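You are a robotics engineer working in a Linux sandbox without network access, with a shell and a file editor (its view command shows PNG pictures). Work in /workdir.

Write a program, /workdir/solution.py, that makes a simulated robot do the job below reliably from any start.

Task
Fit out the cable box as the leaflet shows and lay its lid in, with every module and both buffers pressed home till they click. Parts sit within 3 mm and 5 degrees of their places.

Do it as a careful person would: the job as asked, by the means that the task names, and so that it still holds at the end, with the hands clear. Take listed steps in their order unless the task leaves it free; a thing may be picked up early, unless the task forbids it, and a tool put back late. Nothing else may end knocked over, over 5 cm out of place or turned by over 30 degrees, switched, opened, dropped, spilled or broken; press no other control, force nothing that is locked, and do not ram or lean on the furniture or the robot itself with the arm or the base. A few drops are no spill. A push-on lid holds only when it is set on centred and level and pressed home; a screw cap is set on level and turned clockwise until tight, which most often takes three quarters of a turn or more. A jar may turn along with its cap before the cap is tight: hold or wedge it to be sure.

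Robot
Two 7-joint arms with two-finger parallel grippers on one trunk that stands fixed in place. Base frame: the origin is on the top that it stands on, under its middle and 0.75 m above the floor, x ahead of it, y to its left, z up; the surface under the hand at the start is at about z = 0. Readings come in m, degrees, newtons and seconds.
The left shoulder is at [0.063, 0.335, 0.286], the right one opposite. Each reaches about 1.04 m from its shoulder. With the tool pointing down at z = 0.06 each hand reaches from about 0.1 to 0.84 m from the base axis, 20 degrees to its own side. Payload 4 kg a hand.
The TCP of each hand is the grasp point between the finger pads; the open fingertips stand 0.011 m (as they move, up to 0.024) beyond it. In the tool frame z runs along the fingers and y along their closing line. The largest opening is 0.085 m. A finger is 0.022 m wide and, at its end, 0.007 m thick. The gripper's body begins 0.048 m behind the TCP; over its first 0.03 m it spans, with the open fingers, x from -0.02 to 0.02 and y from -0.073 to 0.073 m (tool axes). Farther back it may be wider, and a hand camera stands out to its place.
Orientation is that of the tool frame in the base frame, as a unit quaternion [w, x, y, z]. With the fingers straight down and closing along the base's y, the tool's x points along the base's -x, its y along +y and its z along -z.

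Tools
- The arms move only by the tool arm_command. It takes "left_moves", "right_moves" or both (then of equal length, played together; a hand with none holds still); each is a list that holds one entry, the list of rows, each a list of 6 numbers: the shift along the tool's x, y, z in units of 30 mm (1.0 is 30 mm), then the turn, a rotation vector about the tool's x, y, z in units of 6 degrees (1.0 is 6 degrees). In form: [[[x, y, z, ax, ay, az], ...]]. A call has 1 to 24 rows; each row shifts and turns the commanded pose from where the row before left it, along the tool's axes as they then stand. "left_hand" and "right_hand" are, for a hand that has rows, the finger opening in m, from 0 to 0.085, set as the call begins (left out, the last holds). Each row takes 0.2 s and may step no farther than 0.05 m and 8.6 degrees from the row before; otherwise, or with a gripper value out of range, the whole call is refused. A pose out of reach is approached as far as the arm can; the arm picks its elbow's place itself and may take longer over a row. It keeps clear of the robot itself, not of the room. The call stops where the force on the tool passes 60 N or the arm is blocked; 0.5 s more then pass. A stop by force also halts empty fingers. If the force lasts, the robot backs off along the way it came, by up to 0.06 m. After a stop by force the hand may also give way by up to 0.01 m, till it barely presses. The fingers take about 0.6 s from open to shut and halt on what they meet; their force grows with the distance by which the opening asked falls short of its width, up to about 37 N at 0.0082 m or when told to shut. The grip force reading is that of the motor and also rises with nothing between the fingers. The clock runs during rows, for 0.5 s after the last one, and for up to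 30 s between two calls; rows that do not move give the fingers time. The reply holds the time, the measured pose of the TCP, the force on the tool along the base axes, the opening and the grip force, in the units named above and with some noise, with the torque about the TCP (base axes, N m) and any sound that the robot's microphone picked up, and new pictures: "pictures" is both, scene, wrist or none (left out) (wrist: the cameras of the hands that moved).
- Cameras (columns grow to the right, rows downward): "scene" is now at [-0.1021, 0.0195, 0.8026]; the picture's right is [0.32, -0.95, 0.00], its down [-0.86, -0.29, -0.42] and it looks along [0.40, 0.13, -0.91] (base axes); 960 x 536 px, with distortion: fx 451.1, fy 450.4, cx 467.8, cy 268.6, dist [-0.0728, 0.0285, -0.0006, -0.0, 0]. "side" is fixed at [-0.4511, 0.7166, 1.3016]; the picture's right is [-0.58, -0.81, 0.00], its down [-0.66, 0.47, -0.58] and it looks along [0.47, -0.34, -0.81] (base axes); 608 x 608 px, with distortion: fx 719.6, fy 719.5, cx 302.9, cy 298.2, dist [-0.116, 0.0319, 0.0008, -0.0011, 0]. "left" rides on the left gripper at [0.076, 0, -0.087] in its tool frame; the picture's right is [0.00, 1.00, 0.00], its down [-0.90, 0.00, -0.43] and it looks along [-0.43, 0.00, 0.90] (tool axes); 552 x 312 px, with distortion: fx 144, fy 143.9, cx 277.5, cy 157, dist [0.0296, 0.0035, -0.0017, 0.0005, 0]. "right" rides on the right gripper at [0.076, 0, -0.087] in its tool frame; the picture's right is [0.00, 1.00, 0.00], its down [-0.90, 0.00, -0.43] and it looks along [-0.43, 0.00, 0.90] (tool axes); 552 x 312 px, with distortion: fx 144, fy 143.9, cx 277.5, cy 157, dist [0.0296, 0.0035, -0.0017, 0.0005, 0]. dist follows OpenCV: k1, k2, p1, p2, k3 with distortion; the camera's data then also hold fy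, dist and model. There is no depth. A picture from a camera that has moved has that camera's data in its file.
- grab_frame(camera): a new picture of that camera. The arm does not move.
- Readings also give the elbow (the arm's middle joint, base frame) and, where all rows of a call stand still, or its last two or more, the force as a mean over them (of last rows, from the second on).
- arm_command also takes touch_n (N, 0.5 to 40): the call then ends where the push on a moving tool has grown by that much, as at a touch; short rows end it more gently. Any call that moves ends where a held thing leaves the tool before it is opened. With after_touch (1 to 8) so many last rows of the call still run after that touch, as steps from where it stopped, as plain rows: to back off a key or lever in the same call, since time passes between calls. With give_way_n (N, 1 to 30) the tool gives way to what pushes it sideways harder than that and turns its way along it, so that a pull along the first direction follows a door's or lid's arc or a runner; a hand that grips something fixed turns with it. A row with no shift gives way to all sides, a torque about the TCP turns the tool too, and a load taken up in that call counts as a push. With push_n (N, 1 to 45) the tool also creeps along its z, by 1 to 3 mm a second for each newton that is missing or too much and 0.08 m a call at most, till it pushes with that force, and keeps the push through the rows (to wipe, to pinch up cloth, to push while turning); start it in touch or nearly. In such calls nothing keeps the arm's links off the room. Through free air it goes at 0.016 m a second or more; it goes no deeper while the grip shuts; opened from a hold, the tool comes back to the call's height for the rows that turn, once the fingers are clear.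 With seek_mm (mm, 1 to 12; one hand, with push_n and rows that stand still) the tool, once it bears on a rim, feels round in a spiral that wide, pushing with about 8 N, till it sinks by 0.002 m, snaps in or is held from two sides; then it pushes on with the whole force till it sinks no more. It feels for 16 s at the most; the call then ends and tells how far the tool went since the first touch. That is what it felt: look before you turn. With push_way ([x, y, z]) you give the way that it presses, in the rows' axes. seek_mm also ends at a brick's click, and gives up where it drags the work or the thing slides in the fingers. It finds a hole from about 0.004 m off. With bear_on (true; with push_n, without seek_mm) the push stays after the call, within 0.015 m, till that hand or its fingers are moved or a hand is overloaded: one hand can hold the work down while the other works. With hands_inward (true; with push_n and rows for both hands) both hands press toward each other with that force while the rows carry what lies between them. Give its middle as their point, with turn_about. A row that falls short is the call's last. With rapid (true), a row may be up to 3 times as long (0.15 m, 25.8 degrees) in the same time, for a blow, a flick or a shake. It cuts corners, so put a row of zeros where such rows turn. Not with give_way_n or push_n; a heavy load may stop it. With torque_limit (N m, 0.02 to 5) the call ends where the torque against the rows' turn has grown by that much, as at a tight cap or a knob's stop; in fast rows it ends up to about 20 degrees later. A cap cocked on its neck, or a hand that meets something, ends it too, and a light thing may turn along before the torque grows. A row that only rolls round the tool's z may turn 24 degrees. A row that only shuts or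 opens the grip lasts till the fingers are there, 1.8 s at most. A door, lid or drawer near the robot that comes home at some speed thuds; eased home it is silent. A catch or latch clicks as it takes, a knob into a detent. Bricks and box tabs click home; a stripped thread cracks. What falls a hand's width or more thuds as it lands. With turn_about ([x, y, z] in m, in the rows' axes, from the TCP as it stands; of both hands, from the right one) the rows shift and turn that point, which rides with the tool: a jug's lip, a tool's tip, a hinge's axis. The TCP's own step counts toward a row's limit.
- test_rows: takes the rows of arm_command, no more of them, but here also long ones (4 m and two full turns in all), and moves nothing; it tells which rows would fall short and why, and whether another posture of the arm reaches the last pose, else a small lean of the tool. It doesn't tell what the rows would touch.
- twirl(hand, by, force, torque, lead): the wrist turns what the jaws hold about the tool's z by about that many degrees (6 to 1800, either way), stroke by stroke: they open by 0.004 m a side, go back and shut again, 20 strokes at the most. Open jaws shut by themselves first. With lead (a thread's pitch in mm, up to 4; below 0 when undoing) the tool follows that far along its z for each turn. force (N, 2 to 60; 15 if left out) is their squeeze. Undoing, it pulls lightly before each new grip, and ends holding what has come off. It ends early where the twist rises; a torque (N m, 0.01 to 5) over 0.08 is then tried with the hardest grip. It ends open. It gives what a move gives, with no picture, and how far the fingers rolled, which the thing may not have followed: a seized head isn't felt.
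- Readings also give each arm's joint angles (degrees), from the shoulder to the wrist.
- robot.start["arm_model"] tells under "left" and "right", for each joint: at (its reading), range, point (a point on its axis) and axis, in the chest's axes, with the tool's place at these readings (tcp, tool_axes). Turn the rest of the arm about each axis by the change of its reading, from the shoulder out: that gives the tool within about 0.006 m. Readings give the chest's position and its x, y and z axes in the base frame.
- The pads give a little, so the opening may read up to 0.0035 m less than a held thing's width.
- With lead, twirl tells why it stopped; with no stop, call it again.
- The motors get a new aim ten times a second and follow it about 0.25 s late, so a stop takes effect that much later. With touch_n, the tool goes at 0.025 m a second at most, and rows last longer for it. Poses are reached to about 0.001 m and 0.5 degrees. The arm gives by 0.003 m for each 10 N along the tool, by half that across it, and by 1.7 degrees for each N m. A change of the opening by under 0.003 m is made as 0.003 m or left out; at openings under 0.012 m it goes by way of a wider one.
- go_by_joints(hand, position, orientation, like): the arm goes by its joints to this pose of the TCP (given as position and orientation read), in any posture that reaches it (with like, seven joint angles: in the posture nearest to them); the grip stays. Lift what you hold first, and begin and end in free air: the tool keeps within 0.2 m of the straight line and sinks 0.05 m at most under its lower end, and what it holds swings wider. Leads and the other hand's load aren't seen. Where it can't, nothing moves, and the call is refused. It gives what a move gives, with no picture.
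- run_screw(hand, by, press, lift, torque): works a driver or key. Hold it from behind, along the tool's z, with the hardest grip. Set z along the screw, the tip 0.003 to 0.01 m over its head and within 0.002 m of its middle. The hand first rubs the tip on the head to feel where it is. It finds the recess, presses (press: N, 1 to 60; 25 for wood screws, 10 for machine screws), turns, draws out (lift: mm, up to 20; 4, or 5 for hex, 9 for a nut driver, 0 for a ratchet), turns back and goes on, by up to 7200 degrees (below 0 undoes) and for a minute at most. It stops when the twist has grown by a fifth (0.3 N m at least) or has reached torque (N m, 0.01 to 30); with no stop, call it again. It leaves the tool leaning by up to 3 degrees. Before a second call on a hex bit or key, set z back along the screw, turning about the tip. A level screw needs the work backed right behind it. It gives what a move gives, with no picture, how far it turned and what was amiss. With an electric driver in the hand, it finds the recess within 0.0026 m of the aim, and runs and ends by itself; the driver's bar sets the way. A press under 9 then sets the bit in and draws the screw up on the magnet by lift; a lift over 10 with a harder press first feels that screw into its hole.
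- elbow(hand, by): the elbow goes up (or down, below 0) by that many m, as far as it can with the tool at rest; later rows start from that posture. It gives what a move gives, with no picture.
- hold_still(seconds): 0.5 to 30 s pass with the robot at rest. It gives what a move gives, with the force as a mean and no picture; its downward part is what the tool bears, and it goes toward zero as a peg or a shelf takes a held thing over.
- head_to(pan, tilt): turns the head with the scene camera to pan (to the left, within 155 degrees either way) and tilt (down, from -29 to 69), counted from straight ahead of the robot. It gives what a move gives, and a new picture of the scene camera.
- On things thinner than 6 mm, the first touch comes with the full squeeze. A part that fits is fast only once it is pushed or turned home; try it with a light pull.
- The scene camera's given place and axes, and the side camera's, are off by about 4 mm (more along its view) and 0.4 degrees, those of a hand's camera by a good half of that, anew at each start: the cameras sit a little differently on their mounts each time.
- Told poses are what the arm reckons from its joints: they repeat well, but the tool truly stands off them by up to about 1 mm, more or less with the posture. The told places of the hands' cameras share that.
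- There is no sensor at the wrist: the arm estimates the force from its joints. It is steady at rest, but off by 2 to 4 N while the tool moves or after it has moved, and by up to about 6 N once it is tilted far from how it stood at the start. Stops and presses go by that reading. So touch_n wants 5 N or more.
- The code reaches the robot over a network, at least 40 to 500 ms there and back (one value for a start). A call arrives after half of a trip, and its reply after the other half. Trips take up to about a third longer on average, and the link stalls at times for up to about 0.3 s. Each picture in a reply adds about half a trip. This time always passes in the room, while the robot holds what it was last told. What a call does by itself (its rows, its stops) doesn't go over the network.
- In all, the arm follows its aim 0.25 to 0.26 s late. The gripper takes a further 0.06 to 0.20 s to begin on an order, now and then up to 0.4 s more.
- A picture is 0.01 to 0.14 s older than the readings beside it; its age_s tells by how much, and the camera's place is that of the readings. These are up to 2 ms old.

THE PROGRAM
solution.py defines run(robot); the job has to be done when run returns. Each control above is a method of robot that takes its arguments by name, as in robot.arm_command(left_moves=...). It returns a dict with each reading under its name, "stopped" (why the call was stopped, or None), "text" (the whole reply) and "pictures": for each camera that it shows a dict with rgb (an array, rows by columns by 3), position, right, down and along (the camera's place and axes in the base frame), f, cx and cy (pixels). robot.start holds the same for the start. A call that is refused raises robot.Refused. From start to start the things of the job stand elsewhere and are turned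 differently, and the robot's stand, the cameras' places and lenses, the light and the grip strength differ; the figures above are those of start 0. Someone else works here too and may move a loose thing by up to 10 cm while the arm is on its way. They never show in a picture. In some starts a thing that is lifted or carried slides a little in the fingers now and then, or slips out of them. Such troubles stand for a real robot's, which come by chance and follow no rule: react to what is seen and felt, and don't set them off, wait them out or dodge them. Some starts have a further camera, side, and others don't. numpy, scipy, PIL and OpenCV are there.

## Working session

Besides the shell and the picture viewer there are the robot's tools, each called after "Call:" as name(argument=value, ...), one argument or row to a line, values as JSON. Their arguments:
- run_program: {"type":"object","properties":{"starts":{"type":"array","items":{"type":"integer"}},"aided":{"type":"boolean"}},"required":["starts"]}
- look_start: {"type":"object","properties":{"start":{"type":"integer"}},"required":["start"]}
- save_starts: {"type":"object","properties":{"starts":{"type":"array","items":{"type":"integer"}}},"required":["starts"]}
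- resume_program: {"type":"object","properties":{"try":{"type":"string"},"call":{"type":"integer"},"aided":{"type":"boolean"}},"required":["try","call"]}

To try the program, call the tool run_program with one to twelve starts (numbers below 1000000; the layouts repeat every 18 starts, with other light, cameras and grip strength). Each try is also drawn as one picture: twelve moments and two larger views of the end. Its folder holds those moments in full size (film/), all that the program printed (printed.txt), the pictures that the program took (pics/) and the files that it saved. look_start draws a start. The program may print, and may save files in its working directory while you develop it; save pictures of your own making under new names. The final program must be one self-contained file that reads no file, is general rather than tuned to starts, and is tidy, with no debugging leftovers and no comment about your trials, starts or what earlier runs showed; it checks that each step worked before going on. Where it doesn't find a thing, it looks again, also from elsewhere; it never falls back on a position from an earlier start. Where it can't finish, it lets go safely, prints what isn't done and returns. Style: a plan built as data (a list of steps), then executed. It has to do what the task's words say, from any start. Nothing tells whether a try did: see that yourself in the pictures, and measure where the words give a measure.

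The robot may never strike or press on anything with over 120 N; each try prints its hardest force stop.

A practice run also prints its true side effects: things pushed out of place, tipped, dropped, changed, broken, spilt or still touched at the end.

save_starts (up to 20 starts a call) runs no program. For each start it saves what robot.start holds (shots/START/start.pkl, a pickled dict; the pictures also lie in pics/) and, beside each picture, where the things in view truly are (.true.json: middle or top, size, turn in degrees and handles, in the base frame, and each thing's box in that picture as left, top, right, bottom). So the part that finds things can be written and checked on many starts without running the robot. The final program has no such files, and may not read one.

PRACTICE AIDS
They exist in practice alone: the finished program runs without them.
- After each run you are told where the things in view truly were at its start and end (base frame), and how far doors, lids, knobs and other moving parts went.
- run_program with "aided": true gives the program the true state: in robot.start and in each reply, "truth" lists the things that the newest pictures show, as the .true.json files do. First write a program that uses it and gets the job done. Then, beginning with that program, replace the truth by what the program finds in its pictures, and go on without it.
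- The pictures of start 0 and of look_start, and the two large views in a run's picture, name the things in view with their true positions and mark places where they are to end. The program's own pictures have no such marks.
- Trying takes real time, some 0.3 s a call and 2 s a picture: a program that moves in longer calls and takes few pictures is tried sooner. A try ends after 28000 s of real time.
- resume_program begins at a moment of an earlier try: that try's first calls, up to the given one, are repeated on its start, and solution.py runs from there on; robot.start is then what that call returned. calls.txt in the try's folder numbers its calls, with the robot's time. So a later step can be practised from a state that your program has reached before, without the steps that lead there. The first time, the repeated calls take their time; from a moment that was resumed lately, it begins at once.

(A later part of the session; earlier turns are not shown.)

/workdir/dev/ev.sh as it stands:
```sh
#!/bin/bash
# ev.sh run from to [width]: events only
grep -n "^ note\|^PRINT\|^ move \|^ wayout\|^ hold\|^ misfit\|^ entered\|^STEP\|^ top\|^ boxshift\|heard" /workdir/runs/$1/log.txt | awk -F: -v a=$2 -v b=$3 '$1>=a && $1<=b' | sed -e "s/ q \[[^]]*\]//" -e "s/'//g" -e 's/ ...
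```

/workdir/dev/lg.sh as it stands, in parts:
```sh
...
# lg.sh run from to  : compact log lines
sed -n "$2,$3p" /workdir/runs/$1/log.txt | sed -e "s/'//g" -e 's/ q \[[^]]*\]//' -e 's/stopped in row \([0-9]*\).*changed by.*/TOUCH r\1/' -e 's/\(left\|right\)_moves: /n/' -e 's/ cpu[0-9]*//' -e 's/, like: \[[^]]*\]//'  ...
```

Call:
run_program(
  starts=[159,160,161,162,163,164,165,166,167,168,169,170],
)

```text
start 159: the program ran to its end; ended at 2654 s after 1223 calls; force stops 2, the hardest at 123 N; side effects: none; picture: runs/056_start159/film.png
truly, at the start (base frame, m): cable box middle [0.293, -0.203, 0.025], turned -43.0 degrees; cord grommet middle [-0.096, -0.014, 0.011], turned 26.0 degrees; cord grommet middle [0.065, -0.122, 0.011], turned 123.0 degrees; flap frame middle [0.256, 0.064, 0.007], turned -44.0 degrees; flap lid middle [0.569, -0.216, 0.005], turned -39.0 degrees; switch module middle [0.436, -0.487, 0.013], turned 136.0 degrees; socket module middle [0.491, -0.555, 0.013], turned -151.0 degrees; socket module middle [0.246, -0.399, 0.013], turned 155.0 degrees; charger module middle [0.47, -0.409, 0.013], turned 173.0 degrees; data module middle [0.567, -0.473, 0.013], turned 91.0 degrees; lid buffer middle [0.234, -0.295, 0.003], turned 40.0 degrees; lid buffer middle [0.022, -0.233, 0.003], turned -27.0 degrees; cable box leaflet middle [0.537, 0.059, 0.129], turned -44.0 degrees
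truly, at the end (base frame, m): cable box middle [0.293, -0.203, 0.025], turned -43.0 degrees; cord grommet middle [0.409, -0.311, 0.039], turned -43.0 degrees; cord grommet middle [0.178, -0.094, 0.039], turned 137.0 degrees; flap frame middle [0.293, -0.203, 0.05], turned -43.0 degrees; flap lid middle [0.301, -0.196, 0.066], turned -43.0 degrees
Done: lay the lid into the frame.

start 160: the program ran to its end; ended at 1286 s after 541 calls; force stops 0; side effects: none; picture: runs/056_start160/film.png
truly, at the start (base frame, m): 
truly, at the end (base frame, m): cable box middle [0.29, 0.021, 0.028], turned -100.0 degrees; cord grommet middle [0.318, 0.177, 0.042], turned 80.0 degrees; cord grommet middle [0.263, -0.135, 0.042], turned -100.0 degrees; flap frame middle [0.29, 0.022, 0.053], turned -100.0 degrees; flap lid middle [0.301, 0.02, 0.069], turned -100.0 degrees; socket module middle [0.312, 0.073, 0.024], turned 80.0 degrees; charger module middle [0.293, -0.035, 0.024], turned 80.0 degrees; data module middle [0.283, -0.089, 0.024], turned -100.0 degrees; lid buffer middle [0.233, -0.1, 0.051], turned 22.0 degrees
Done: lay the lid into the frame.

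start 161: the program ran to its end; ended at 4313 s after 1500 calls; force stops 0; side effects: none; picture: runs/056_start161/film.png
truly, at the start (base frame, m): cable box middle [0.243, -0.163, 0.024], turned -38.0 degrees; cord grommet middle [0.19, -0.261, 0.01], turned 39.0 degrees; cord grommet middle [-0.12, -0.139, 0.01], turned -17.0 degrees; flap frame middle [0.202, 0.115, 0.006], turned -43.0 degrees; flap lid middle [0.532, -0.153, 0.004], turned -44.0 degrees; switch module middle [0.434, -0.534, 0.012], turned -27.0 degrees; socket module middle [0.517, -0.438, 0.012], turned 53.0 degrees; socket module middle [0.458, -0.237, 0.012], turned 144.0 degrees; charger module middle [0.427, -0.394, 0.012], turned -118.0 degrees; data module middle [0.618, -0.401, 0.012], turned -54.0 degrees; lid buffer middle [0.236, -0.309, 0.001], turned -178.0 degrees; lid buffer middle [0.097, -0.268, 0.001], turned -170.0 degrees; cable box leaflet middle [0.486, 0.122, 0.127], turned -40.0 degrees
truly, at the end (base frame, m): cable box middle [0.243, -0.163, 0.024], turned -37.0 degrees; cord grommet middle [0.117, -0.066, 0.038], turned -38.0 degrees; cord grommet middle [0.369, -0.259, 0.038], turned 143.0 degrees; flap frame middle [0.243, -0.162, 0.049], turned -38.0 degrees; flap lid middle [0.532, -0.153, 0.004], turned -44.0 degrees; switch module middle [0.163, -0.086, 0.02], turned 143.0 degrees; socket module middle [0.25, -0.153, 0.02], turned -37.0 degrees; socket module middle [0.206, -0.12, 0.02], turned 143.0 degrees; charger module middle [0.294, -0.186, 0.02], turned 142.0 degrees; data module middle [0.337, -0.22, 0.02], turned -37.0 degrees; lid buffer middle [0.236, -0.309, 0.001], turned -178.0 degrees; lid buffer middle [0.109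, -0.283, 0.001], turned -81.0 degrees; buffer holder middle [0.081, 0.047, 0.001], turned -40.0 degrees; cable box leaflet middle [0.486, 0.122, 0.127], turned -40.0 degrees
the right arm would fall short.
the right arm would fall short.
the right arm would fall short.
the right arm would fall short.
the right arm would fall short.
the right arm would fall short.
the right arm would fall short.
the right arm would fall short.
the right arm would fall short.
the buffer is not to be found.
the buffer is not to be found.
DEV CAP

start 162: the program ran to its end; ended at 1753 s after 753 calls; force stops 0; side effects: none; picture: runs/056_start162/film.png
truly, at the start (base frame, m): cable box middle [0.196, 0.121, 0.029], turned -90.0 degrees; cord grommet middle [0.369, 0.629, 0.015], turned 25.0 degrees; cord grommet middle [-0.009, 0.312, 0.015], turned 19.0 degrees; flap frame middle [0.349, 0.358, 0.011], turned -89.0 degrees; flap lid middle [0.366, -0.05, 0.009], turned -89.0 degrees; switch module middle [0.166, -0.104, 0.016], turned 101.0 degrees; socket module middle [0.267, -0.087, 0.016], turned -129.0 degrees; socket module middle [0.189, -0.295, 0.016], turned 66.0 degrees; charger module middle [0.144, -0.212, 0.016], turned -127.0 degrees; data module middle [0.049, 0.156, 0.016], turned 176.0 degrees; lid buffer middle [0.183, 0.325, 0.006], turned 153.0 degrees; lid buffer middle [0.102, 0.149, 0.006], turned -176.0 degrees; cable box leaflet middle [0.544, 0.168, 0.132], turned -87.0 degrees; buffer holder middle [0.222, 0.426, 0.006], turned -89.0 degrees
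truly, at the end (base frame, m): cable box middle [0.196, 0.121, 0.029], turned -90.0 degrees; cord grommet middle [0.194, -0.037, 0.043], turned -91.0 degrees; cord grommet middle [0.197, 0.28, 0.043], turned -90.0 degrees; flap frame middle [0.196, 0.122, 0.054], turned -90.0 degrees; flap lid middle [0.207, 0.123, 0.07], turned -90.0 degrees; charger module middle [0.207, 0.066, 0.025], turned 90.0 degrees; lid buffer middle [0.16, -0.008, 0.052], turned 30.0 degrees
Done: lay the lid into the frame.

start 163: the program ran to its end; ended at 1459 s after 648 calls; force stops 0; side effects: none; picture: runs/056_start163/film.png
truly, at the start (base frame, m): 
truly, at the end (base frame, m): cable box middle [0.235, -0.212, 0.025], turned -95.0 degrees; cord grommet middle [0.221, -0.37, 0.039], turned -95.0 degrees; cord grommet middle [0.248, -0.054, 0.039], turned 85.0 degrees; flap frame middle [0.235, -0.212, 0.05], turned -95.0 degrees; flap lid middle [0.245, -0.213, 0.066], turned 85.0 degrees; lid buffer middle [0.211, -0.08, 0.048], turned 45.0 degrees; lid buffer middle [0.189, -0.339, 0.048], turned 123.0 degrees
Done: lay the lid into the frame.

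start 164: the program ran to its end; ended at 4226 s after 1384 calls; force stops 2, the hardest at 86 N; side effects: none; picture: runs/056_start164/film.png
truly, at the start (base frame, m): cable box middle [0.322, -0.23, 0.029], turned -40.0 degrees; cord grommet middle [0.157, -0.33, 0.015], turned -23.0 degrees; cord grommet middle [0.246, -0.357, 0.015], turned 135.0 degrees; flap frame middle [0.289, 0.04, 0.011], turned -42.0 degrees; flap lid middle [0.589, -0.169, 0.009], turned -37.0 degrees; switch module middle [0.497, -0.516, 0.016], turned -103.0 degrees; socket module middle [0.67, -0.397, 0.016], turned 11.0 degrees; socket module middle [0.515, -0.368, 0.016], turned 87.0 degrees; charger module middle [0.584, -0.438, 0.016], turned -152.0 degrees; data module middle [0.347, -0.471, 0.016], turned -63.0 degrees; lid buffer middle [0.145, -0.253, 0.006], turned 79.0 degrees; lid buffer middle [-0.026, -0.104, 0.006], turned 83.0 degrees; cable box leaflet middle [0.552, 0.087, 0.132], turned -40.0 degrees
truly, at the end (base frame, m): cable box middle [0.32, -0.231, 0.029], turned -40.0 degrees; cord grommet middle [0.199, -0.129, 0.043], turned -40.0 degrees; cord grommet middle [0.442, -0.333, 0.043], turned 140.0 degrees; flap frame middle [0.32, -0.231, 0.054], turned -40.0 degrees; flap lid middle [0.327, -0.223, 0.07], turned -40.0 degrees; switch module middle [0.244, -0.151, 0.024], turned -40.0 degrees; socket module middle [0.328, -0.221, 0.024], turned -40.0 degrees; socket module middle [0.286, -0.186, 0.025], turned 140.0 degrees; charger module middle [0.37, -0.257, 0.025], turned 140.0 degrees; data module middle [0.412, -0.292, 0.025], turned -40.0 degrees; lid buffer middle [0.398, -0.341, 0.052], turned 33.0 degrees
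the buffer is not to be found.
Done: lay the lid into the frame.

start 165: the program ran to its end; ended at 1225 s after 554 calls; force stops 0; side effects: none; picture: runs/056_start165/film.png
truly, at the start (base frame, m): cable box middle [0.203, -0.135, 0.02], turned -46.0 degrees; cord grommet middle [0.065, -0.226, 0.006], turned -147.0 degrees; cord grommet middle [0.01, -0.113, 0.006], turned -96.0 degrees; flap frame middle [0.223, 0.108, 0.002], turned -54.0 degrees; flap lid middle [0.437, -0.167, 0.0], turned -50.0 degrees; switch module middle [0.409, -0.421, 0.007], turned 176.0 degrees; socket module middle [0.338, -0.322, 0.007], turned -164.0 degrees; socket module middle [0.217, -0.474, 0.007], turned 23.0 degrees; charger module middle [0.135, -0.264, 0.007], turned -134.0 degrees; data module middle [0.189, -0.352, 0.007], turned -54.0 degrees; lid buffer middle [-0.028, 0.129, -0.003], turned 168.0 degrees; lid buffer middle [-0.057, 0.201, -0.003], turned -157.0 degrees; cable box leaflet middle [0.479, 0.105, 0.123], turned -50.0 degrees; buffer holder middle [0.068, 0.097, -0.003], turned -50.0 degrees
truly, at the end (base frame, m): cable box middle [0.221, -0.156, 0.02], turned -46.0 degrees; cord grommet middle [0.33, -0.27, 0.034], turned -46.0 degrees; cord grommet middle [0.112, -0.041, 0.034], turned -46.0 degrees; flap frame middle [0.221, -0.156, 0.045], turned -46.0 degrees; flap lid middle [0.229, -0.149, 0.061], turned -46.0 degrees; data module middle [0.306, -0.227, 0.016], turned -46.0 degrees; lid buffer middle [0.106, -0.086, 0.043], turned 14.0 degrees; lid buffer middle [0.286, -0.275, 0.043], turned 74.0 degrees
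Done: lay the lid into the frame.

start 166: the program ran to its end; ended at 1559 s after 743 calls; force stops 0; side effects: none; picture: runs/056_start166/film.png
truly, at the start (base frame, m): cable box middle [0.214, -0.392, 0.02], turned -134.0 degrees; cord grommet middle [-0.123, 0.013, 0.006], turned 178.0 degrees; cord grommet middle [-0.249, -0.048, 0.006], turned 90.0 degrees; flap frame middle [0.222, 0.044, 0.002], turned -49.0 degrees; flap lid middle [0.488, -0.227, 0.0], turned -50.0 degrees; switch module middle [0.421, -0.387, 0.008], turned 90.0 degrees; socket module middle [0.571, -0.589, 0.008], turned -47.0 degrees; socket module middle [0.432, -0.526, 0.008], turned -153.0 degrees; charger module middle [0.138, -0.192, 0.008], turned 28.0 degrees; data module middle [0.498, -0.464, 0.008], turned -40.0 degrees; lid buffer middle [-0.074, -0.052, -0.002], turned 80.0 degrees; lid buffer middle [0.066, -0.049, -0.002], turned 153.0 degrees; cable box leaflet middle [0.493, 0.044, 0.124], turned -49.0 degrees
truly, at the end (base frame, m): cable box middle [0.274, -0.39, 0.02], turned -135.0 degrees; cord grommet middle [0.385, -0.277, 0.034], turned 45.0 degrees; flap frame middle [0.274, -0.39, 0.045], turned -135.0 degrees; flap lid middle [0.281, -0.399, 0.061], turned 45.0 degrees; switch module middle [0.36, -0.32, 0.016], turned -135.0 degrees; socket module middle [0.283, -0.398, 0.016], turned 45.0 degrees; socket module middle [0.321, -0.359, 0.016], turned -134.0 degrees; lid buffer middle [0.158, -0.458, 0.043], turned -22.0 degrees; lid buffer middle [0.341, -0.273, 0.043], turned -85.0 degrees
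the box is not where it was.
Done: lay the lid into the frame.

start 167: the program ran to its end; ended at 1214 s after 571 calls; force stops 0; side effects: none; picture: runs/056_start167/film.png
truly, at the start (base frame, m): cable box middle [0.29, -0.154, 0.022], turned -51.0 degrees; cord grommet middle [-0.114, 0.155, 0.008], turned 59.0 degrees; cord grommet middle [-0.182, 0.0, 0.008], turned 10.0 degrees; flap frame middle [0.288, 0.089, 0.004], turned -50.0 degrees; flap lid middle [0.507, -0.202, 0.002], turned -51.0 degrees; switch module middle [0.42, -0.457, 0.01], turned 147.0 degrees; socket module middle [0.545, -0.535, 0.01], turned 98.0 degrees; socket module middle [0.19, -0.324, 0.01], turned -11.0 degrees; charger module middle [0.521, -0.426, 0.01], turned -177.0 degrees; data module middle [0.189, -0.223, 0.01], turned -57.0 degrees; lid buffer middle [0.104, -0.097, 0.0], turned 91.0 degrees; lid buffer middle [0.046, -0.091, 0.0], turned 128.0 degrees; cable box leaflet middle [0.552, 0.065, 0.126], turned -49.0 degrees; buffer holder middle [0.147, 0.064, 0.011], turned -50.0 degrees
truly, at the end (base frame, m): cable box middle [0.29, -0.154, 0.022], turned -51.0 degrees; cord grommet middle [0.19, -0.031, 0.036], turned 129.0 degrees; cord grommet middle [0.39, -0.277, 0.036], turned -51.0 degrees; flap frame middle [0.29, -0.155, 0.047], turned -51.0 degrees; flap lid middle [0.298, -0.149, 0.063], turned -51.0 degrees; lid buffer middle [0.181, -0.076, 0.045], turned 0.0 degrees; lid buffer middle [0.345, -0.278, 0.045], turned 150.0 degrees
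Done: lay the lid into the frame.

start 168: the program ran to its end; ended at 1702 s after 696 calls; force stops 0; side effects: none; picture: runs/056_start168/film.png
truly, at the start (base frame, m): cable box middle [0.249, -0.17, 0.02], turned -42.0 degrees; cord grommet middle [-0.193, 0.083, 0.006], turned 141.0 degrees; cord grommet middle [-0.092, -0.244, 0.006], turned -44.0 degrees; flap frame middle [0.206, 0.084, 0.002], turned -41.0 degrees; flap lid middle [0.453, -0.18, 0.0], turned -43.0 degrees; switch module middle [0.555, -0.484, 0.008], turned 50.0 degrees; socket module middle [0.224, -0.36, 0.008], turned -97.0 degrees; socket module middle [0.312, -0.441, 0.008], turned 91.0 degrees; charger module middle [0.45, -0.365, 0.008], turned 162.0 degrees; data module middle [0.472, -0.537, 0.008], turned 54.0 degrees; lid buffer middle [-0.017, -0.097, -0.003], turned 38.0 degrees; lid buffer middle [0.075, -0.223, -0.003], turned -172.0 degrees; cable box leaflet middle [0.496, 0.086, 0.123], turned -42.0 degrees
truly, at the end (base frame, m): cable box middle [0.266, -0.25, 0.02], turned -42.0 degrees; cord grommet middle [0.149, -0.144, 0.034], turned -42.0 degrees; flap frame middle [0.266, -0.251, 0.045], turned -42.0 degrees; flap lid middle [0.274, -0.244, 0.061], turned -42.0 degrees
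the switch slipped out of the fingers.
the box is not where it was.
the buffer slipped out of the fingers.
Done: lay the lid into the frame.

start 169: the program ran to its end; ended at 1431 s after 597 calls; force stops 0; side effects: none; picture: runs/056_start169/film.png
truly, at the start (base frame, m): cable box middle [0.239, -0.14, 0.027], turned -47.0 degrees; cord grommet middle [0.147, 0.342, 0.013], turned -137.0 degrees; cord grommet middle [-0.013, 0.15, 0.013], turned -166.0 degrees; flap frame middle [0.204, 0.136, 0.009], turned -45.0 degrees; flap lid middle [0.472, -0.154, 0.007], turned -53.0 degrees; switch module middle [0.444, -0.443, 0.015], turned -37.0 degrees; socket module middle [0.31, -0.354, 0.015], turned -148.0 degrees; socket module middle [0.415, -0.344, 0.015], turned -173.0 degrees; charger module middle [0.329, -0.504, 0.015], turned -20.0 degrees; data module middle [0.166, -0.277, 0.015], turned 81.0 degrees; lid buffer middle [0.088, 0.018, 0.004], turned -10.0 degrees; lid buffer middle [0.139, -0.196, 0.004], turned 70.0 degrees; cable box leaflet middle [0.506, 0.106, 0.131], turned -47.0 degrees
truly, at the end (base frame, m): cable box middle [0.238, -0.141, 0.027], turned -47.0 degrees; cord grommet middle [0.346, -0.257, 0.041], turned -47.0 degrees; flap frame middle [0.238, -0.14, 0.052], turned -47.0 degrees; flap lid middle [0.246, -0.134, 0.068], turned -47.0 degrees; data module middle [0.322, -0.213, 0.024], turned -47.0 degrees; lid buffer middle [0.124, -0.069, 0.05], turned 39.0 degrees; lid buffer middle [0.301, -0.259, 0.05], turned 157.0 degrees
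the fingers did not come down on the table.
Done: lay the lid into the frame.

start 170: the program ran to its end; ended at 1619 s after 654 calls; force stops 0; side effects: none; picture: runs/056_start170/film.png
truly, at the start (base frame, m): 
truly, at the end (base frame, m): cable box middle [0.291, -0.137, 0.025], turned -89.0 degrees; cord grommet middle [0.289, 0.022, 0.039], turned -89.0 degrees; cord grommet middle [0.292, -0.295, 0.039], turned 91.0 degrees; flap frame middle [0.291, -0.137, 0.05], turned -89.0 degrees; flap lid middle [0.301, -0.136, 0.066], turned 91.0 degrees; switch module middle [0.301, -0.027, 0.021], turned 91.0 degrees; charger module middle [0.303, -0.192, 0.021], turned 91.0 degrees
the buffer slipped out of the fingers.
Done: lay the lid into the frame.
```

```bash
cd /workdir; grep -n "stopped [^N]" runs/056_start159/log.txt | grep -v "touch" | cut -c1-260 | head -20; dev/ev.sh 056_start159 1 5000 110 | grep -v "note \|hold \|misfit" | head -90
```

```text
214:   c136 t422 cpu105 arm {'right_moves': 5} (218.9 -121.7 70.1 | yaw -133.1 tilt 14.6) q [50, 29, -2, 125, -1, 40, -3] F [-0.1, 0.7, 1.4] w21.6  stopped in row 5 (right hand): the held thing left the tool; the commanded pose is now the measured one 
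252:   c168 t472 cpu105 arm {'left_moves': 5} (225.1 -115.6 68.2 | yaw 47.0 tilt 12.7) q [75, 44, -1, 91, 14, 54, 48] F [-1.3, -1.8, 1.5] w22.4  stopped in row 5 (left hand): the held thing left the tool; the commanded pose is now the measured one 
287:   c197 t518 cpu106 arm {'left_moves': 1} (225.3 -122.2 68.4 | yaw -133.0 tilt 18.4) q [57, 38, -2, 106, -30, 34, -81] F [-1.2, -1.9, 3.0] w19.6  stopped in row 1 (left hand): the force on the tool passed its limit at 60 N (the readings are from after the 
333:   c237 t579 cpu107 arm {'right_moves': 1} (231.4 -109.4 64.8 | yaw -133.5 tilt 53.9) q [48, 58, -2, 89, -2, 87, -2] F [-1.0, 0.5, 2.5] w18.0  stopped in row 1 (right hand): the arm was blocked; the commanded pose is now the measured one 
413:   c294 t692 cpu117 arm {'right_moves': 2, 'push_n': 10, 'seek_mm': 4, 'push_way': [0.004, 0.002, 1.0]} (219.3 -120.5 57.4 | yaw -133.0 tilt 1.1) q [54, 24, 1, 140, 2, 15, -8] F [0.9, 1.3, 2.9] w44.8  stopped in row 2 (right hand): it sank and bears again,
488:   c354 t793 cpu121 arm {'left_moves': 5} (220.6 -122.1 68.6 | yaw 46.9 tilt 18.7) q [79, 46, -2, 87, 18, 60, 42] F [-0.5, -2.2, 1.2] w22.4  stopped in row 5 (left hand): the held thing left the tool; the commanded pose is now the measured one 
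521:   c381 t835 cpu122 arm {'left_moves': 5} (224.7 -115.7 67.3 | yaw -133.4 tilt 41.7) q [41, 45, -4, 110, -63, 45, -37] F [-1.7, -2.0, -1.1] w22.4  stopped in row 5 (left hand): the held thing left the tool; the commanded pose is now the measured one 
557:   c411 t884 cpu122 arm {'left_moves': 5} (215.8 -124.7 68.1 | yaw 46.7 tilt 11.7) q [60, 38, -6, 103, -13, 35, 80] F [-0.1, -1.0, 1.0] w22.4  stopped in row 5 (left hand): the held thing left the tool; the commanded pose is now the measured one 
672:   c494 t1054 cpu136 arm {'right_moves': 5} (228.8 -113.4 63.7 | yaw -133.8 tilt 43.4) q [47, 50, -2, 98, -2, 75, -1] F [0.1, 0.8, 2.2] w22.4  stopped in row 4 (right hand): the held thing left the tool; the commanded pose is now the measured one 
717:   c522 t1110 cpu137 arm {'right_moves': 2, 'push_n': 10, 'seek_mm': 4, 'push_way': [0.255, 0.008, 0.967]} (263.2 -158.3 56.1 | yaw -223.4 tilt 14.0) q [22, 28, -4, 136, -28, 24, -42] F [0.8, 2.4, 4.6] w44.8  stopped in row 2 (right hand): it sank and bear
821:   c602 t1264 cpu139 arm {'right_moves': 2, 'push_n': 10, 'seek_mm': 4, 'push_way': [0.003, 0.007, 1.0]} (300.7 -194.0 51.6 | yaw -223.4 tilt 0.8) q [32, 26, 3, 138, -2, 16, -71] F [-1.9, 2.6, 2.8] w44.8  stopped in row 2 (right hand): it sank and bears ag
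908:   c660 t1371 cpu143 arm {'right_moves': 1} (335.5 -236.8 63.7 | yaw -133.6 tilt 13.3) q [26, 31, 1, 123, 9, 38, 14] F [-0.9, 1.8, 4.0] w0.0 ['heard: snap'] stopped in row 1 (right hand): the force on the tool passed its limit at 123 N (the readings are fr
1110:   c795 t1661 cpu157 arm {'left_moves': 2, 'push_n': 10, 'seek_mm': 4, 'push_way': [0.713, -0.005, 0.701]} (426.1 -292.0 53.4 | yaw -133.6 tilt 47.2) q [40, 75, -3, 41, -47, 73, -69] F [-0.6, -2.6, 0.3] w11.6  stopped in row 2 (left hand): it sank and bea
1296:   c921 t1942 cpu189 arm {'right_moves': 2, 'push_n': 10, 'seek_mm': 4, 'push_way': [0.503, 0.006, 0.864]} (191.3 -134.2 70.4 | yaw -160.8 tilt 31.9) q [39, 37, -3, 120, -13, 54, -11] F [-2.6, 3.2, 3.1] w12.4  stopped in row 2 (right hand): it sank and be
1680:   c1187 t2593 cpu284 arm {'left_moves': 2, 'push_n': 10, 'seek_mm': 4, 'push_way': [-0.004, -0.08, 0.997]} (302.5 -194.2 94.5 | yaw -222.7 tilt 4.7) q [60, 47, -4, 75, -2, 57, -19] F [-1.2, -1.6, -2.4] w7.2  stopped in row 2 (left hand): it sank and bear
136: boxshift None 9.9s
137:STEP click the switch into bay 1 call 82
147: move switch right SEAT take 0.3 (435.4 -487.6 37.9 -134.1 0.0) op65 give 0.9 (220.6 -119.6 45.9 -133.1 0.
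181: entered True [ 0.2  1.2 -3.2]
218: top switch 5.2
256: top switch 5.1
291: top switch 4.8
337: top switch -1.9
347: move switch right via (-224.7 -35.8 -3.6 45.0 0.0) take 0.6 (222.1 -119.0 50.3 -133.3 2.6) op57 give 0.1 
380: move switch right SEAT take 0.1 (-224.1 -35.5 37.9 -45.0 0.0) op65 give 0.9 (220.5 -120.0 45.9 -133.1 0.0
418: entered True [ 0.2  0.6 -2.8]
454: top switch 5.4
492: top switch 5.0
525: top switch 5.0
561: top switch 5.1
571: move switch left via (-224.7 -35.8 -3.6 0.0 0.0) take 0.5 (221.7 -124.1 50.8 -223.2 15.6) op57 give 0.3 (
602: move switch left SEAT take 0.3 (-229.4 -36.0 37.4 -0.5 15.0) op65 give 0.7 (223.1 -122.4 45.4 -223.1 15.0
638: entered True [ 1.2  0.1 -0.1]
671:   c493 t1052 (230.1 -112.5 63.1 -133.9 43.8) F [0.3, 0.0, 37.3] w19.2 [heard: snap]  
676: top switch 0.8
677:PRINT Done: click the switch into bay 1.
678:STEP click a socket into bay 2 call 497
686: move socket right SEAT take 0.7 (248.6 -400.8 37.4 -205.3 15.0) op65 give 1.1 (263.0 -159.5 45.4 -223.4 1
722: entered True [-0.3 -0.1  0.5]
751: top socket 4.4
770:   c568 t1186 (259.6 -155.9 63.3 -223.3 13.4) F [-2.0, -2.4, 31.8] w0.0 [heard: snap]  
775: top socket 0.5
776:PRINT Done: click a socket into bay 2.
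777:STEP click a socket into bay 3 call 572
790: move socket right SEAT take 0.2 (490.0 -555.1 37.9 -150.8 0.0) op65 give 0.8 (300.6 -194.4 45.9 -223.4 0.
824:   c605 t1270 (301.1 -194.4 46.7 -223.4 0.6) F [-1.5, 3.1, 2.7] w44.8 [heard: snap]
825: entered True [-0.   0.1 -0.1]
833:PRINT Done: click a socket into bay 3.
834:STEP click the charger into bay 4 call 609
842: move charger right SEAT take 0.1 (469.5 -409.0 37.9 -187.4 0.0) op65 give 0.7 (340.5 -231.8 45.9 -223.2 0
876: entered True [-0.4  0.5 -1.1]
908:   c660 t1371 (335.5 -236.8 63.7 -133.6 13.3) F [-0.9, 1.8, 4.0] w0.0 [heard: snap]
912: top charger 0.4
913:PRINT Done: click the charger into bay 4.
914:STEP click the data module into bay 5 call 663
922: move data module right SEAT take 0.3 (566.8 -473.3 37.9 -269.3 0.0) op65 give 0.5 (381.0 -270.0 45.9 -223
955: entered True [ 0.6  0.2 -2.1]
982:   c708 t1462 (381.5 -269.3 62.0 -133.2 1.1) F [-0.2, 1.3, 23.4] w0.0 [heard: snap]  
987: top data module 0.6
988:PRINT Done: click the data module into bay 5.
989:STEP slide a grommet into the left notch call 712
1004: move grommet left SEAT take 0.2 (64.7 -121.7 35.5 32.2 0.0) op32 give 0.4 (176.9 -94.5 63.5 46.8 0.0) op
1035: entered True [ 0.2  0.1 -0.3]
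1053: top grommet -0.2
1055:PRINT Done: slide a grommet into the left notch.
1056:STEP slide a grommet into the right notch call 756
1069: move grommet left SEAT take 4.3 (-106.8 8.8 23.5 -63.6 45.0) op32 give 3.1 (425.7 -293.1 51.5 -133.3 45.
1113: entered True [0.4 1.4 3.1]
1134: top grommet -0.1
1136:PRINT Done: slide a grommet into the right notch.
1137:STEP set the frame on the box call 813
1145: move frame left SEAT take 0.4 (298.6 108.1 21.7 -223.9 0.0) op38 give 0.3 (334.2 -158.5 64.7 -223.3 0.0)
1192: entered True [-0.4 -0.2  1.6]
1206:PRINT Done: set the frame on the box.
1207:STEP click a buffer into the left hole call 853
1217: move buffer left via (363.3 -49.6 2.8 -45.0 90.0) take 2.5 (23.1 -228.5 24.5 60.7 30.0) op38 give 1.8 (3
1251: move buffer right SEAT take 2.6 (385.1 -69.3 19.1 -43.1 60.0) op32 give 1.5 (189.6 -134.6 69.4 -163.4 30
1299:   c924 t1948 (191.4 -133.8 67.9 -160.9 32.1) F [-0.5, 2.4, 2.0] w12.4 [heard: snap]
1300: entered True [ 1.5  0.2 -1.5]
1308:PRINT Done: click a buffer into the left hole.
1309:STEP click a buffer into the right hole call 928
1401: move buffer left via (376.0 -62.3 2.8 -225.0 90.0) take 2.4 (196.2 -236.6 22.4 47.8 0.0) op36 give 2.2 (
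1433: move buffer left via (376.0 -62.3 2.8 -225.0 90.0) take 0.2 (367.7 -55.0 22.4 -202.5 0.0) op32 give 0.1 
1464: move buffer right SEAT take 2.7 (355.7 -40.3 18.6 -227.8 60.0) op32 give 1.5 (368.0 -301.6 69.4 -103.1 3
1508:   c1081 t2382 (367.7 -302.1 68.7 -102.6 30.0) F [-5.2, 2.3, 2.6] w12.4 [heard: snap]
1509: entered True [-1.  -1.1 -1.9]
1517:PRINT Done: click a buffer into the right hole.
1518:STEP lay the lid into the frame call 1085
1526: move lid right SEAT take 0.7 (568.6 -216.8 29.0 -219.5 0.0) op27 give 1.1 (300.3 -195.3 90.0 -222.9 0.0)
1564: entered True [-0.3  0.4 -0.1]
1587: top frame -0.2
1601: top lid -0.2
1611: move lid left SEAT take 0.7 (304.1 -192.8 95.2 -223.2 5.9) op27 give 0.7 (300.7 -195.6 90.0 -223.3 0.0) 
1656: entered False [-0.1 -0.4 15.3]
1683: entered True [-0.5  0.1 -0. ]
1706: top frame -0.2
1716: top lid 0.0
1726:PRINT Done: lay the lid into the frame.
```

```bash
cd /workdir && cat src/55_arm.py
```

```text
# ---------------------------------------------------------------- the robot

WIDE_OPEN = 0.085
STILL = [0.0] * 6
TOUCH, GENTLE, FIRM, HARDEST = 6, 12, (25, 40), 56
# How far beside the elbow the line of the hardest push may pass before the elbow gives up.
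ELBOW_LEVER = 0.22


class Refusal(Trouble):
    """The robot has refused a call, and nothing has moved."""


class Body:
    """The link to the robot, its newest readings and its cameras."""

    def __init__(self, robot, bench):
        self.robot, self.bench, self.reading, self.clicks = robot, bench, robot.start, 0
        chest = pose(robot.start["chest position"], np.transpose(robot.start["chest axes"]))
        self.arms = [Arm(name, Chain(robot.start["arm_model"][name], chest), self) for name in HANDS]
        self.fixed_cameras = [camera for camera in robot.start["pictures"] if camera not in HANDS]

    def call(self, control, **arguments):
        try:
            reply = getattr(self.robot, control)(**arguments)
        except self.robot.Refused as refusal:
            raise Refusal(f"the robot refused {control}: {refusal}") from None
        if "left_position" in reply:
            self.reading = reply
        sounds = " ".join(line for line in reply["text"].splitlines() if line.startswith("heard"))
        self.clicks += ("snap" in sounds or "click" in sounds) - ("pop" in sounds)
        return reply

    def stand(self):
        return MAST + joined(foot_solids(arm.chain) for arm in self.arms)

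    def blinds(self, but=()):
        """What stands on the table and may hide things."""
        return self.stand() + LEAFLET_SOLIDS.moved(self.bench.leaflet) + self.bench.solids(but)

    def free_arms(self):
        """The arms that may move: while one holds a thing, only that one."""
        return [arm for arm in self.arms if not arm.other.held]

    def views(self, reply):
        robot = self.stand() + joined(arm.solids() for arm in self.arms)
        return [View(camera, picture, self.bench.mounts, robot) for camera, picture in reply["pictures"].items()]

    def overview(self):
        """New views of the cameras that stand in the room."""
        return [view for camera in self.fixed_cameras for view in self.views(self.call("grab_frame", camera=camera))]


class Arm:
    """One arm with its gripper. While it works, the other stands upright and out of the way."""

    def __init__(self, name, chain, body):
        self.name, self.chain, self.body = name, chain, body
        self.held = self.hold = self.grasp = None
        self.failures = []

    def read(self, name):
        return np.array(self.body.reading[f"{self.name}_{name}"])

    @property
    def tool(self):
        return pose(self.read("position"), Rotation.from_quat(np.roll(self.read("orientation"), -1)).as_matrix())

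    @property
    def opening(self):
        return float(np.clip(self.read("grip_width"), 0, WIDE_OPEN))

    @property
    def other(self):
        return next(arm for arm in self.body.arms if arm is not self)

    @property
    def parked(self):
        return self.tool[2, 3] > 1.1

    def solids(self):
        return link_solids(self.chain, self.read("joint angles")) + hand_solids(self.opening).moved(self.tool)

    def load(self):
        """What the hand holds, in the tool frame, wherever it may have swung or may yet sag."""
        if not self.held:
            return Solids()
        pinch, holds = pose(self.grasp.tool[:3, 3]), [self.hold]
        if self.grasp.askew:
            holds += [self.hold @ pinch @ turn(x=swing) @ inverse(pinch) for swing in (-90, -45, 45, 90)]
        elif self.held.kind is FRAME:
            holds.append(partway(inverse(self.grasp.tool), self.hold, 1.5))
        return joined(self.held.shape.solids.moved(hold) for hold in holds)

    def clearance(self, without=None, other=None):
        """The room as this arm finds it without a thing, and with the other arm parked unless its solids are given."""
        bench, idle = self.body.bench, self.other
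        other = other or link_solids(idle.chain, idle.read("joint angles") if idle.parked else idle.parking())
        moving = without or self.held
        room = (self.body.stand() + other + bench.furniture() + bench.solids(bench.company(moving) if moving else ()))
        return Clearance(self.chain, room, bench.floor, hand_solids(self.opening) + self.load())

    def misgivings(self, tool):
        """A cost for each time that work has failed in about this pose."""
        return sum(1.5 for failure in self.failures if apart(failure, tool) < 0.02
                   and np.trace(failure[:3, :3].T @ tool[:3, :3]) > 2.85)

    def parking(self):
        """The nearest upright posture that is well clear of the wall."""
        now, bench = self.read("joint angles"), self.body.bench
        postures = np.array([folded(swing, fold, np.clip(now[6], -90, 90))
                             for fold in UPRIGHT_FOLDS for swing in range(-150, 151, 15)])
        gaps = Clearance(self.chain, MAST + bench.furniture(), bench.floor, hand_solids(WIDE_OPEN)).of_arm(postures)
        return postures[np.argmin(np.abs(postures[:, 0] - now[0]) + 3 * postures[:, 1] - 30 * gaps / MM)]

    def command(self, control, **arguments):
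        reply = self.body.call(control, **arguments)
        if self.held:
            self.mind_hold(gone="left the tool" in (reply["stopped"] or ""))
        return reply

    def mind_hold(self, gone):
        """Keep track of the held thing. If the fingers have closed farther, it has slipped out, turned or bowed."""
        thing, grasp = self.held, self.grasp
        self.body.bench.move(thing, self.tool @ self.hold)
        narrowed = grasp.width - self.opening > min(5 * MM, 0.6 * grasp.squeeze)
        if narrowed and not grasp.light and (gone or self.opening < 2 * MM):
            thing.found, self.held = False, None
            raise Trouble(f"the {thing.kind.name} slipped out of the fingers")
        if (narrowed or gone) and not grasp.askew:
            self.grasp = replace(grasp, askew=True)
            raise Trouble(f"the {thing.kind.name} has shifted in the fingers")

    def rows(self, rows, opening=None, **options):
        if opening is not None:
            options[f"{self.name}_hand"] = float(np.clip(opening, 0, WIDE_OPEN))
        return self.command("arm_command", **{f"{self.name}_moves": [rows]}, **options)

    def rows_by(self, goals, step):
        """The rows that lead straight from pose to pose."""
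        tools = [self.tool]
        for goal in goals:
            tools += between(tools[-1], goal, step, 6)
        return [np.append(within(last, new[:3, 3]) / (30 * MM), twist(last, new) / 6).tolist()
                for last, new in zip(tools, tools[1:])]

    def reaches(self, goals):
        reply = self.body.call("test_rows", **{f"{self.name}_moves": [self.rows_by(goals, 20 * MM)[:24]]})
        return "fall short" not in reply["text"]

    def glide(self, goal, step=12 * MM, **options):
        """Move the tool straight to a pose, in rows of at most this step. Tells whether it was stopped."""
        rows = self.rows_by([goal], step)
        return any(self.rows(rows[first:first + 24], **options)["stopped"] for first in range(0, len(rows), 24))

    def feel(self, goal, step=1.5 * MM):
        """Glide towards a pose till the tool meets something. Tells whether it did, as two stops in one place show."""
        stop = None
        while self.glide(goal, step, touch_n=TOUCH):
            if stop is not None and apart(stop, self.tool) < 0.8 * MM:
                return True
            stop = self.tool
        return False

    def press(self, force):
        """Press straight down till the force is reached; the robot then eases off by itself."""
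        self.glide(raised(self.tool, -force * 1.15 * MM), force * 0.05 * MM, touch_n=force)

    def bear_down(self):
        """Press down till a click is heard or the force is as high as it may be, then ease off. The push grows
        by small steps and gives way sideways, as far as the elbow allows, which keeps the part from jamming."""
        def row(way):
            return np.append(way @ self.tool[:3, :3] / (30 * MM), STILL[3:]).tolist()

        clicks, slack, ways = self.body.clicks, self.read("ft_force"), []
        while self.body.clicks <= clicks and len(ways) < 32 and np.linalg.norm(self.read("ft_force")) < HARDEST:
            force = self.read("ft_force") - slack
            lever = np.linalg.norm(np.cross(self.read("position") - self.read("elbow"), unit(force)))
            ways.append(np.append(force[:2] / 4 * (lever < ELBOW_LEVER), min(force[2] / 6 - 6, -1.6)) * MM)
            if self.rows([row(ways[-1])])["stopped"]:
                return
        self.rows([row(-np.sum(ways, 0) / 5)] * 5)

    def seek(self):
        """Feel round for the opening that the held thing is to sink into."""
        self.rows([STILL] * 2, push_n=10, seek_mm=4, push_way=(-self.tool[2, :3]).tolist())

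    def spread(self, opening):
        self.rows([STILL], opening)

    def ready_fingers(self, opening):
        """Set the empty fingers to an opening, away from everything if they might meet something here."""
        before, clearance = self.opening, self.clearance()
        clearance.hand = joined(hand_solids(width) for width in np.linspace(before, opening, 7))
        if abs(opening - before) > MM and clearance.of_hand(self.tool) < MARGIN / 2:
            self.park()
        self.spread(opening)
        if self.opening > 1.1 * opening + 1.5 * MM:
            self.spread(before)
            raise Trouble(f"something is between the {self.name} fingers")

    def release(self, opening):
        self.held = None
        self.spread(opening)

    def look(self):
        return self.body.views(self.rows([STILL], pictures="wrist"))[0]

    def park(self):
        if not self.parked:
            self.follow(self.parking())

    def travel(self, posture):
        self.other.park()
        self.follow(posture)

    def follow(self, goal):
        """Go to a posture by a route that is clear of everything known."""
        care = {"peril": self.body.bench.peril, "strays": 2} if self.held else {}
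        route = self.clearance(other=self.other.solids()).route(self.read("joint angles"), goal, **care)
        for start, end in zip(route, route[1:]):
            self.hop(start, end)

    def hop(self, start, end):
        """Move the joints evenly, in pieces that the robot accepts and along which the tool keeps near a line."""
        tools = self.chain.forward(np.linspace(start, end, 9))[0]
        path, orientation = tools[:, :3, 3], np.roll(Rotation.from_matrix(tools[-1, :3, :3]).as_quat(), 1)
        sag = min(path[0, 2], path[-1, 2]) - path[:, 2].min()
        if np.linalg.norm(path - np.linspace(path[0], path[-1], 9), axis=1).max() < 0.16 and sag < 0.03:
            with suppress(Refusal):
                reply = self.command("go_by_joints", hand=self.name, position=path[-1].tolist(),
                                     orientation=orientation.tolist(), like=end.tolist())
                if reply["stopped"]:
                    raise Trouble(f"the {self.name} arm was stopped on its way: {reply['stopped']}")
                return
        if np.abs(end - start).max() > 8:
            self.hop(start, (start + end) / 2)
            self.hop((start + end) / 2, end)
        elif self.glide(tools[-1]):
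            raise Trouble(f"the {self.name} arm was stopped on its way")
```

```bash
cd /workdir && sed -n 866,912p runs/056_start159/log.txt | sed -e "s/ cpu[0-9]* //" -e "s/'//g" | cut -c1-330
```

```text
 note charger (340.6 -231.3 26.7 | yaw -223.6 tilt 0.3) sup 0.84 shown 77 score 0.00 ok
 hold [-0.2  0.1 -0.1] [ 0.  -0.   0.1]
 note box (292.3 -202.9 -3.6 | yaw -43.2 tilt 0.0) sup 0.95 shown 389 score 0.00 ok
   c630 t1318arm {right_moves: 1, touch_n: 6} (340.6 -232.3 67.9 | yaw -222.9 tilt 0.4) q [21, 25, 2, 133, -1, 23, -61] F [-0.4, 2.3, 1.6] w44.8   
   c631 t1319arm {right_moves: 3, touch_n: 6} (341.2 -231.5 62.3 | yaw -223.4 tilt 0.2) q [20, 26, 1, 133, -2, 21, -60] F [-0.9, 2.7, 1.4] w44.8   
   c632 t1322arm {right_moves: 16, touch_n: 6} (340.6 -231.6 57.2 | yaw -223.3 tilt 0.1) q [20, 27, 1, 133, -2, 20, -60] F [-1.5, 0.2, 3.8] w44.8  stopped in row 7 (right hand): the force on the tool changed by as much as was asked; the commanded pose now lies on the rows line, as far along as t 
   c633 t1323arm {right_moves: 12, touch_n: 6} (340.5 -231.6 56.4 | yaw -223.3 tilt 0.1) q [20, 27, 1, 133, -2, 20, -60] F [-1.7, 1.9, 5.8] w44.8  stopped in row 4 (right hand): the force on the tool changed by as much as was asked; the commanded pose now lies on the rows line, as far along as t 
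   c634 t1325arm {right_moves: 12, touch_n: 6} (340.5 -231.6 56.8 | yaw -223.3 tilt 0.1) q [20, 27, 1, 133, -2, 20, -60] F [-2.5, 1.5, 6.1] w44.8  stopped in row 4 (right hand): the force on the tool changed by as much as was asked; the commanded pose now lies on the rows line, as far along as t 
   c635 t1328arm {right_moves: 23, touch_n: 25} (340.8 -231.5 50.0 | yaw -223.3 tilt 0.2) q [20, 28, 1, 134, -3, 18, -60] F [-2.3, 1.1, 7.2] w44.8  stopped in row 15 (right hand): the force on the tool changed by as much as was asked; the commanded pose now lies on the rows line, as far along as  
   c636 t1332arm {right_moves: 23, touch_n: 40} (340.8 -231.4 44.4 | yaw -223.3 tilt 0.2) q [20, 29, 2, 134, -3, 17, -59] F [0.0, 1.6, 10.7] w44.8  stopped in row 13 (right hand): the force on the tool changed by as much as was asked; the commanded pose now lies on the rows line, as far along as  
 entered True [-0.4  0.5 -1.1]
   c637 t1334arm {right_moves: 1, right_hand: 0.057} (340.7 -231.5 44.3 | yaw -223.3 tilt 0.1) q [20, 29, 2, 134, -3, 17, -59] F [1.1, 2.0, 3.0] w57.6   
   c638 t1336arm {right_moves: 4} (340.5 -231.2 65.6 | yaw -223.3 tilt 0.2) q [20, 25, 2, 133, -3, 22, -60] F [-1.2, 2.0, 2.9] w57.6   
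   c639 t1338arm {right_moves: 6} (341.3 -232.2 128.0 | yaw -223.3 tilt 0.2) q [21, 15, 3, 129, -2, 36, -60] F [-2.3, 1.4, 2.3] w57.6   
 misfit charger aside 0.5 high -1.1 askew 0.3
   c640 t1338arm {right_moves: 1, pictures: wrist} (341.2 -232.3 127.6 | yaw -223.3 tilt 0.2) q [21, 15, 3, 129, -2, 36, -60] F [-2.4, 1.5, 2.3] w57.6   
   view 89 right
 note box (292.2 -203.0 -3.6 | yaw -43.2 tilt 0.0) sup 0.98 shown 315 score 0.00 ok
   c641 t1342go_ {hand: right, like: [14.0, 32.0, 0.0, 116.0, -6.0, 52.0, -10.0]} (331.8 -232.0 88.3 | yaw -180.1 tilt 20.1) q [13, 32, -2, 116, -5, 52, -11] F [-0.8, 3.1, 0.3] w57.6   
   c642 t1343arm {right_moves: 1, pictures: wrist} (331.9 -232.0 88.5 | yaw -180.1 tilt 20.0) q [13, 32, -1, 116, -5, 52, -11] F [-0.7, 3.1, 0.3] w57.6   
   view 90 right
   c643 t1347go_ {hand: right, like: [35.0, 28.0, 0.0, 125.0, 25.0, 42.0, 35.0]} (340.1 -239.8 88.6 | yaw -89.9 tilt 20.0) q [34, 28, -1, 125, 25, 42, 34] F [-1.7, -0.1, 1.1] w57.6   
   c644 t1348arm {right_moves: 1, pictures: wrist} (340.0 -239.9 88.3 | yaw -90.0 tilt 20.0) q [34, 28, -1, 124, 25, 42, 34] F [-1.6, -0.1, 1.0] w57.6   
   view 91 right
 note box (292.7 -203.3 -3.6 | yaw -43.3 tilt 0.0) sup 0.84 shown 806 score 0.00 ok
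 note charger (340.8 -231.5 10.7 | yaw -43.3 tilt 1.4) sup 0.88 shown 178 score 0.62 ok
 misfit charger aside 0.8 high 6.3 askew 1.4
   c645 t1352arm {right_moves: 1, right_hand: 0.0} (340.0 -239.9 88.4 | yaw -90.0 tilt 20.0) q [34, 28, -1, 124, 25, 42, 34] F [-1.6, 0.0, 1.0] w0.0   
   c646 t1354go_ {hand: right, like: [25.0, 21.0, 0.0, 118.0, 7.0, 54.0, 17.0]} (336.8 -234.8 142.9 | yaw -133.5 tilt 13.7) q [25, 21, 0, 118, 7, 54, 17] F [-1.8, 0.7, 2.6] w0.0   
   c647 test_rows {right_moves: 4} every row is in reach
   c648 t1357arm {right_moves: 14, touch_n: 6} (336.3 -235.3 76.7 | yaw -133.3 tilt 13.7) q [25, 29, 1, 122, 8, 42, 15] F [-0.8, 2.1, 1.8] w0.0   
   c649 t1360arm {right_moves: 17, touch_n: 6} (337.0 -235.0 69.7 | yaw -133.4 tilt 13.7) q [25, 30, 1, 122, 8, 40, 15] F [-0.6, 2.6, 3.6] w0.0  stopped in row 7 (right hand): the force on the tool changed by as much as was asked; the commanded pose now lies on the rows line, as far along as t 
   c650 t1361arm {right_moves: 13, touch_n: 6} (337.2 -234.8 69.7 | yaw -133.4 tilt 13.6) q [25, 30, 1, 122, 8, 40, 15] F [-0.5, 3.1, 3.5] w0.0  stopped in row 3 (right hand): the force on the tool changed by as much as was asked; the commanded pose now lies on the rows line, as far along as t 
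   c651 t1362arm {right_moves: 1} (337.6 -234.3 69.0 | yaw -133.4 tilt 13.6) q [25, 30, 1, 122, 8, 40, 15] F [-3.7, 3.5, 16.9] w0.0   
   c652 t1363arm {right_moves: 1} (338.0 -234.2 67.9 | yaw -133.4 tilt 13.1) q [25, 30, 1, 123, 8, 39, 15] F [-1.9, 1.6, 23.7] w0.0   
   c653 t1364arm {right_moves: 1} (338.0 -234.3 67.8 | yaw -133.4 tilt 13.0) q [25, 30, 1, 123, 8, 39, 15] F [-3.0, 1.0, 31.5] w0.0   
   c654 t1365arm {right_moves: 1} (338.0 -234.1 67.8 | yaw -133.4 tilt 13.2) q [26, 30, 1, 122, 9, 39, 14] F [-3.1, 2.6, 34.8] w0.0   
   c655 t1366arm {right_moves: 1} (338.0 -234.2 67.5 | yaw -133.4 tilt 13.1) q [26, 30, 1, 123, 9, 39, 14] F [-2.2, 1.6, 40.0] w0.0   
   c656 t1367arm {right_moves: 1} (338.0 -234.2 67.4 | yaw -133.3 tilt 13.1) q [26, 30, 1, 123, 9, 39, 14] F [-2.3, 3.1, 42.3] w0.0   
   c657 t1368arm {right_moves: 1} (337.7 -234.0 67.2 | yaw -133.4 tilt 12.9) q [26, 30, 1, 123, 9, 39, 14] F [-1.4, 2.0, 47.2] w0.0   
   c658 t1369arm {right_moves: 1} (337.7 -234.1 67.2 | yaw -133.4 tilt 12.9) q [26, 30, 1, 123, 9, 39, 14] F [-1.6, 1.8, 49.9] w0.0   
   c659 t1370arm {right_moves: 1} (337.7 -234.2 67.0 | yaw -133.4 tilt 12.8) q [26, 30, 1, 123, 9, 38, 14] F [-1.6, 3.0, 51.4] w0.0   
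   c660 t1371arm {right_moves: 1} (335.5 -236.8 63.7 | yaw -133.6 tilt 13.3) q [26, 31, 1, 123, 9, 38, 14] F [-0.9, 1.8, 4.0] w0.0 [heard: snap] stopped in row 1 (right hand): the force on the tool passed its limit at 123 N (the readings are from after the stop); the commanded pose is now the m 
   c661 t1373arm {right_moves: 23, touch_n: 12} (335.4 -236.8 63.7 | yaw -133.5 tilt 13.3) q [26, 31, 1, 123, 9, 38, 14] F [-1.0, 0.5, 2.0] w0.0  stopped in row 8 (right hand): the force on the tool changed by as much as was asked; the commanded pose now lies on the rows line, as far along as t 
   c662 t1375arm {right_moves: 4} (335.6 -236.5 83.4 | yaw -133.5 tilt 13.2) q [25, 28, 1, 122, 9, 42, 14] F [-1.7, 0.8, 1.2] w0.0   
   c663 t1377arm {right_moves: 5} (336.6 -235.0 143.1 | yaw -133.5 tilt 13.9) q [24, 21, 0, 118, 7, 54, 17] F [-1.1, 2.0, 2.2] w0.0   
 top charger 0.4
```

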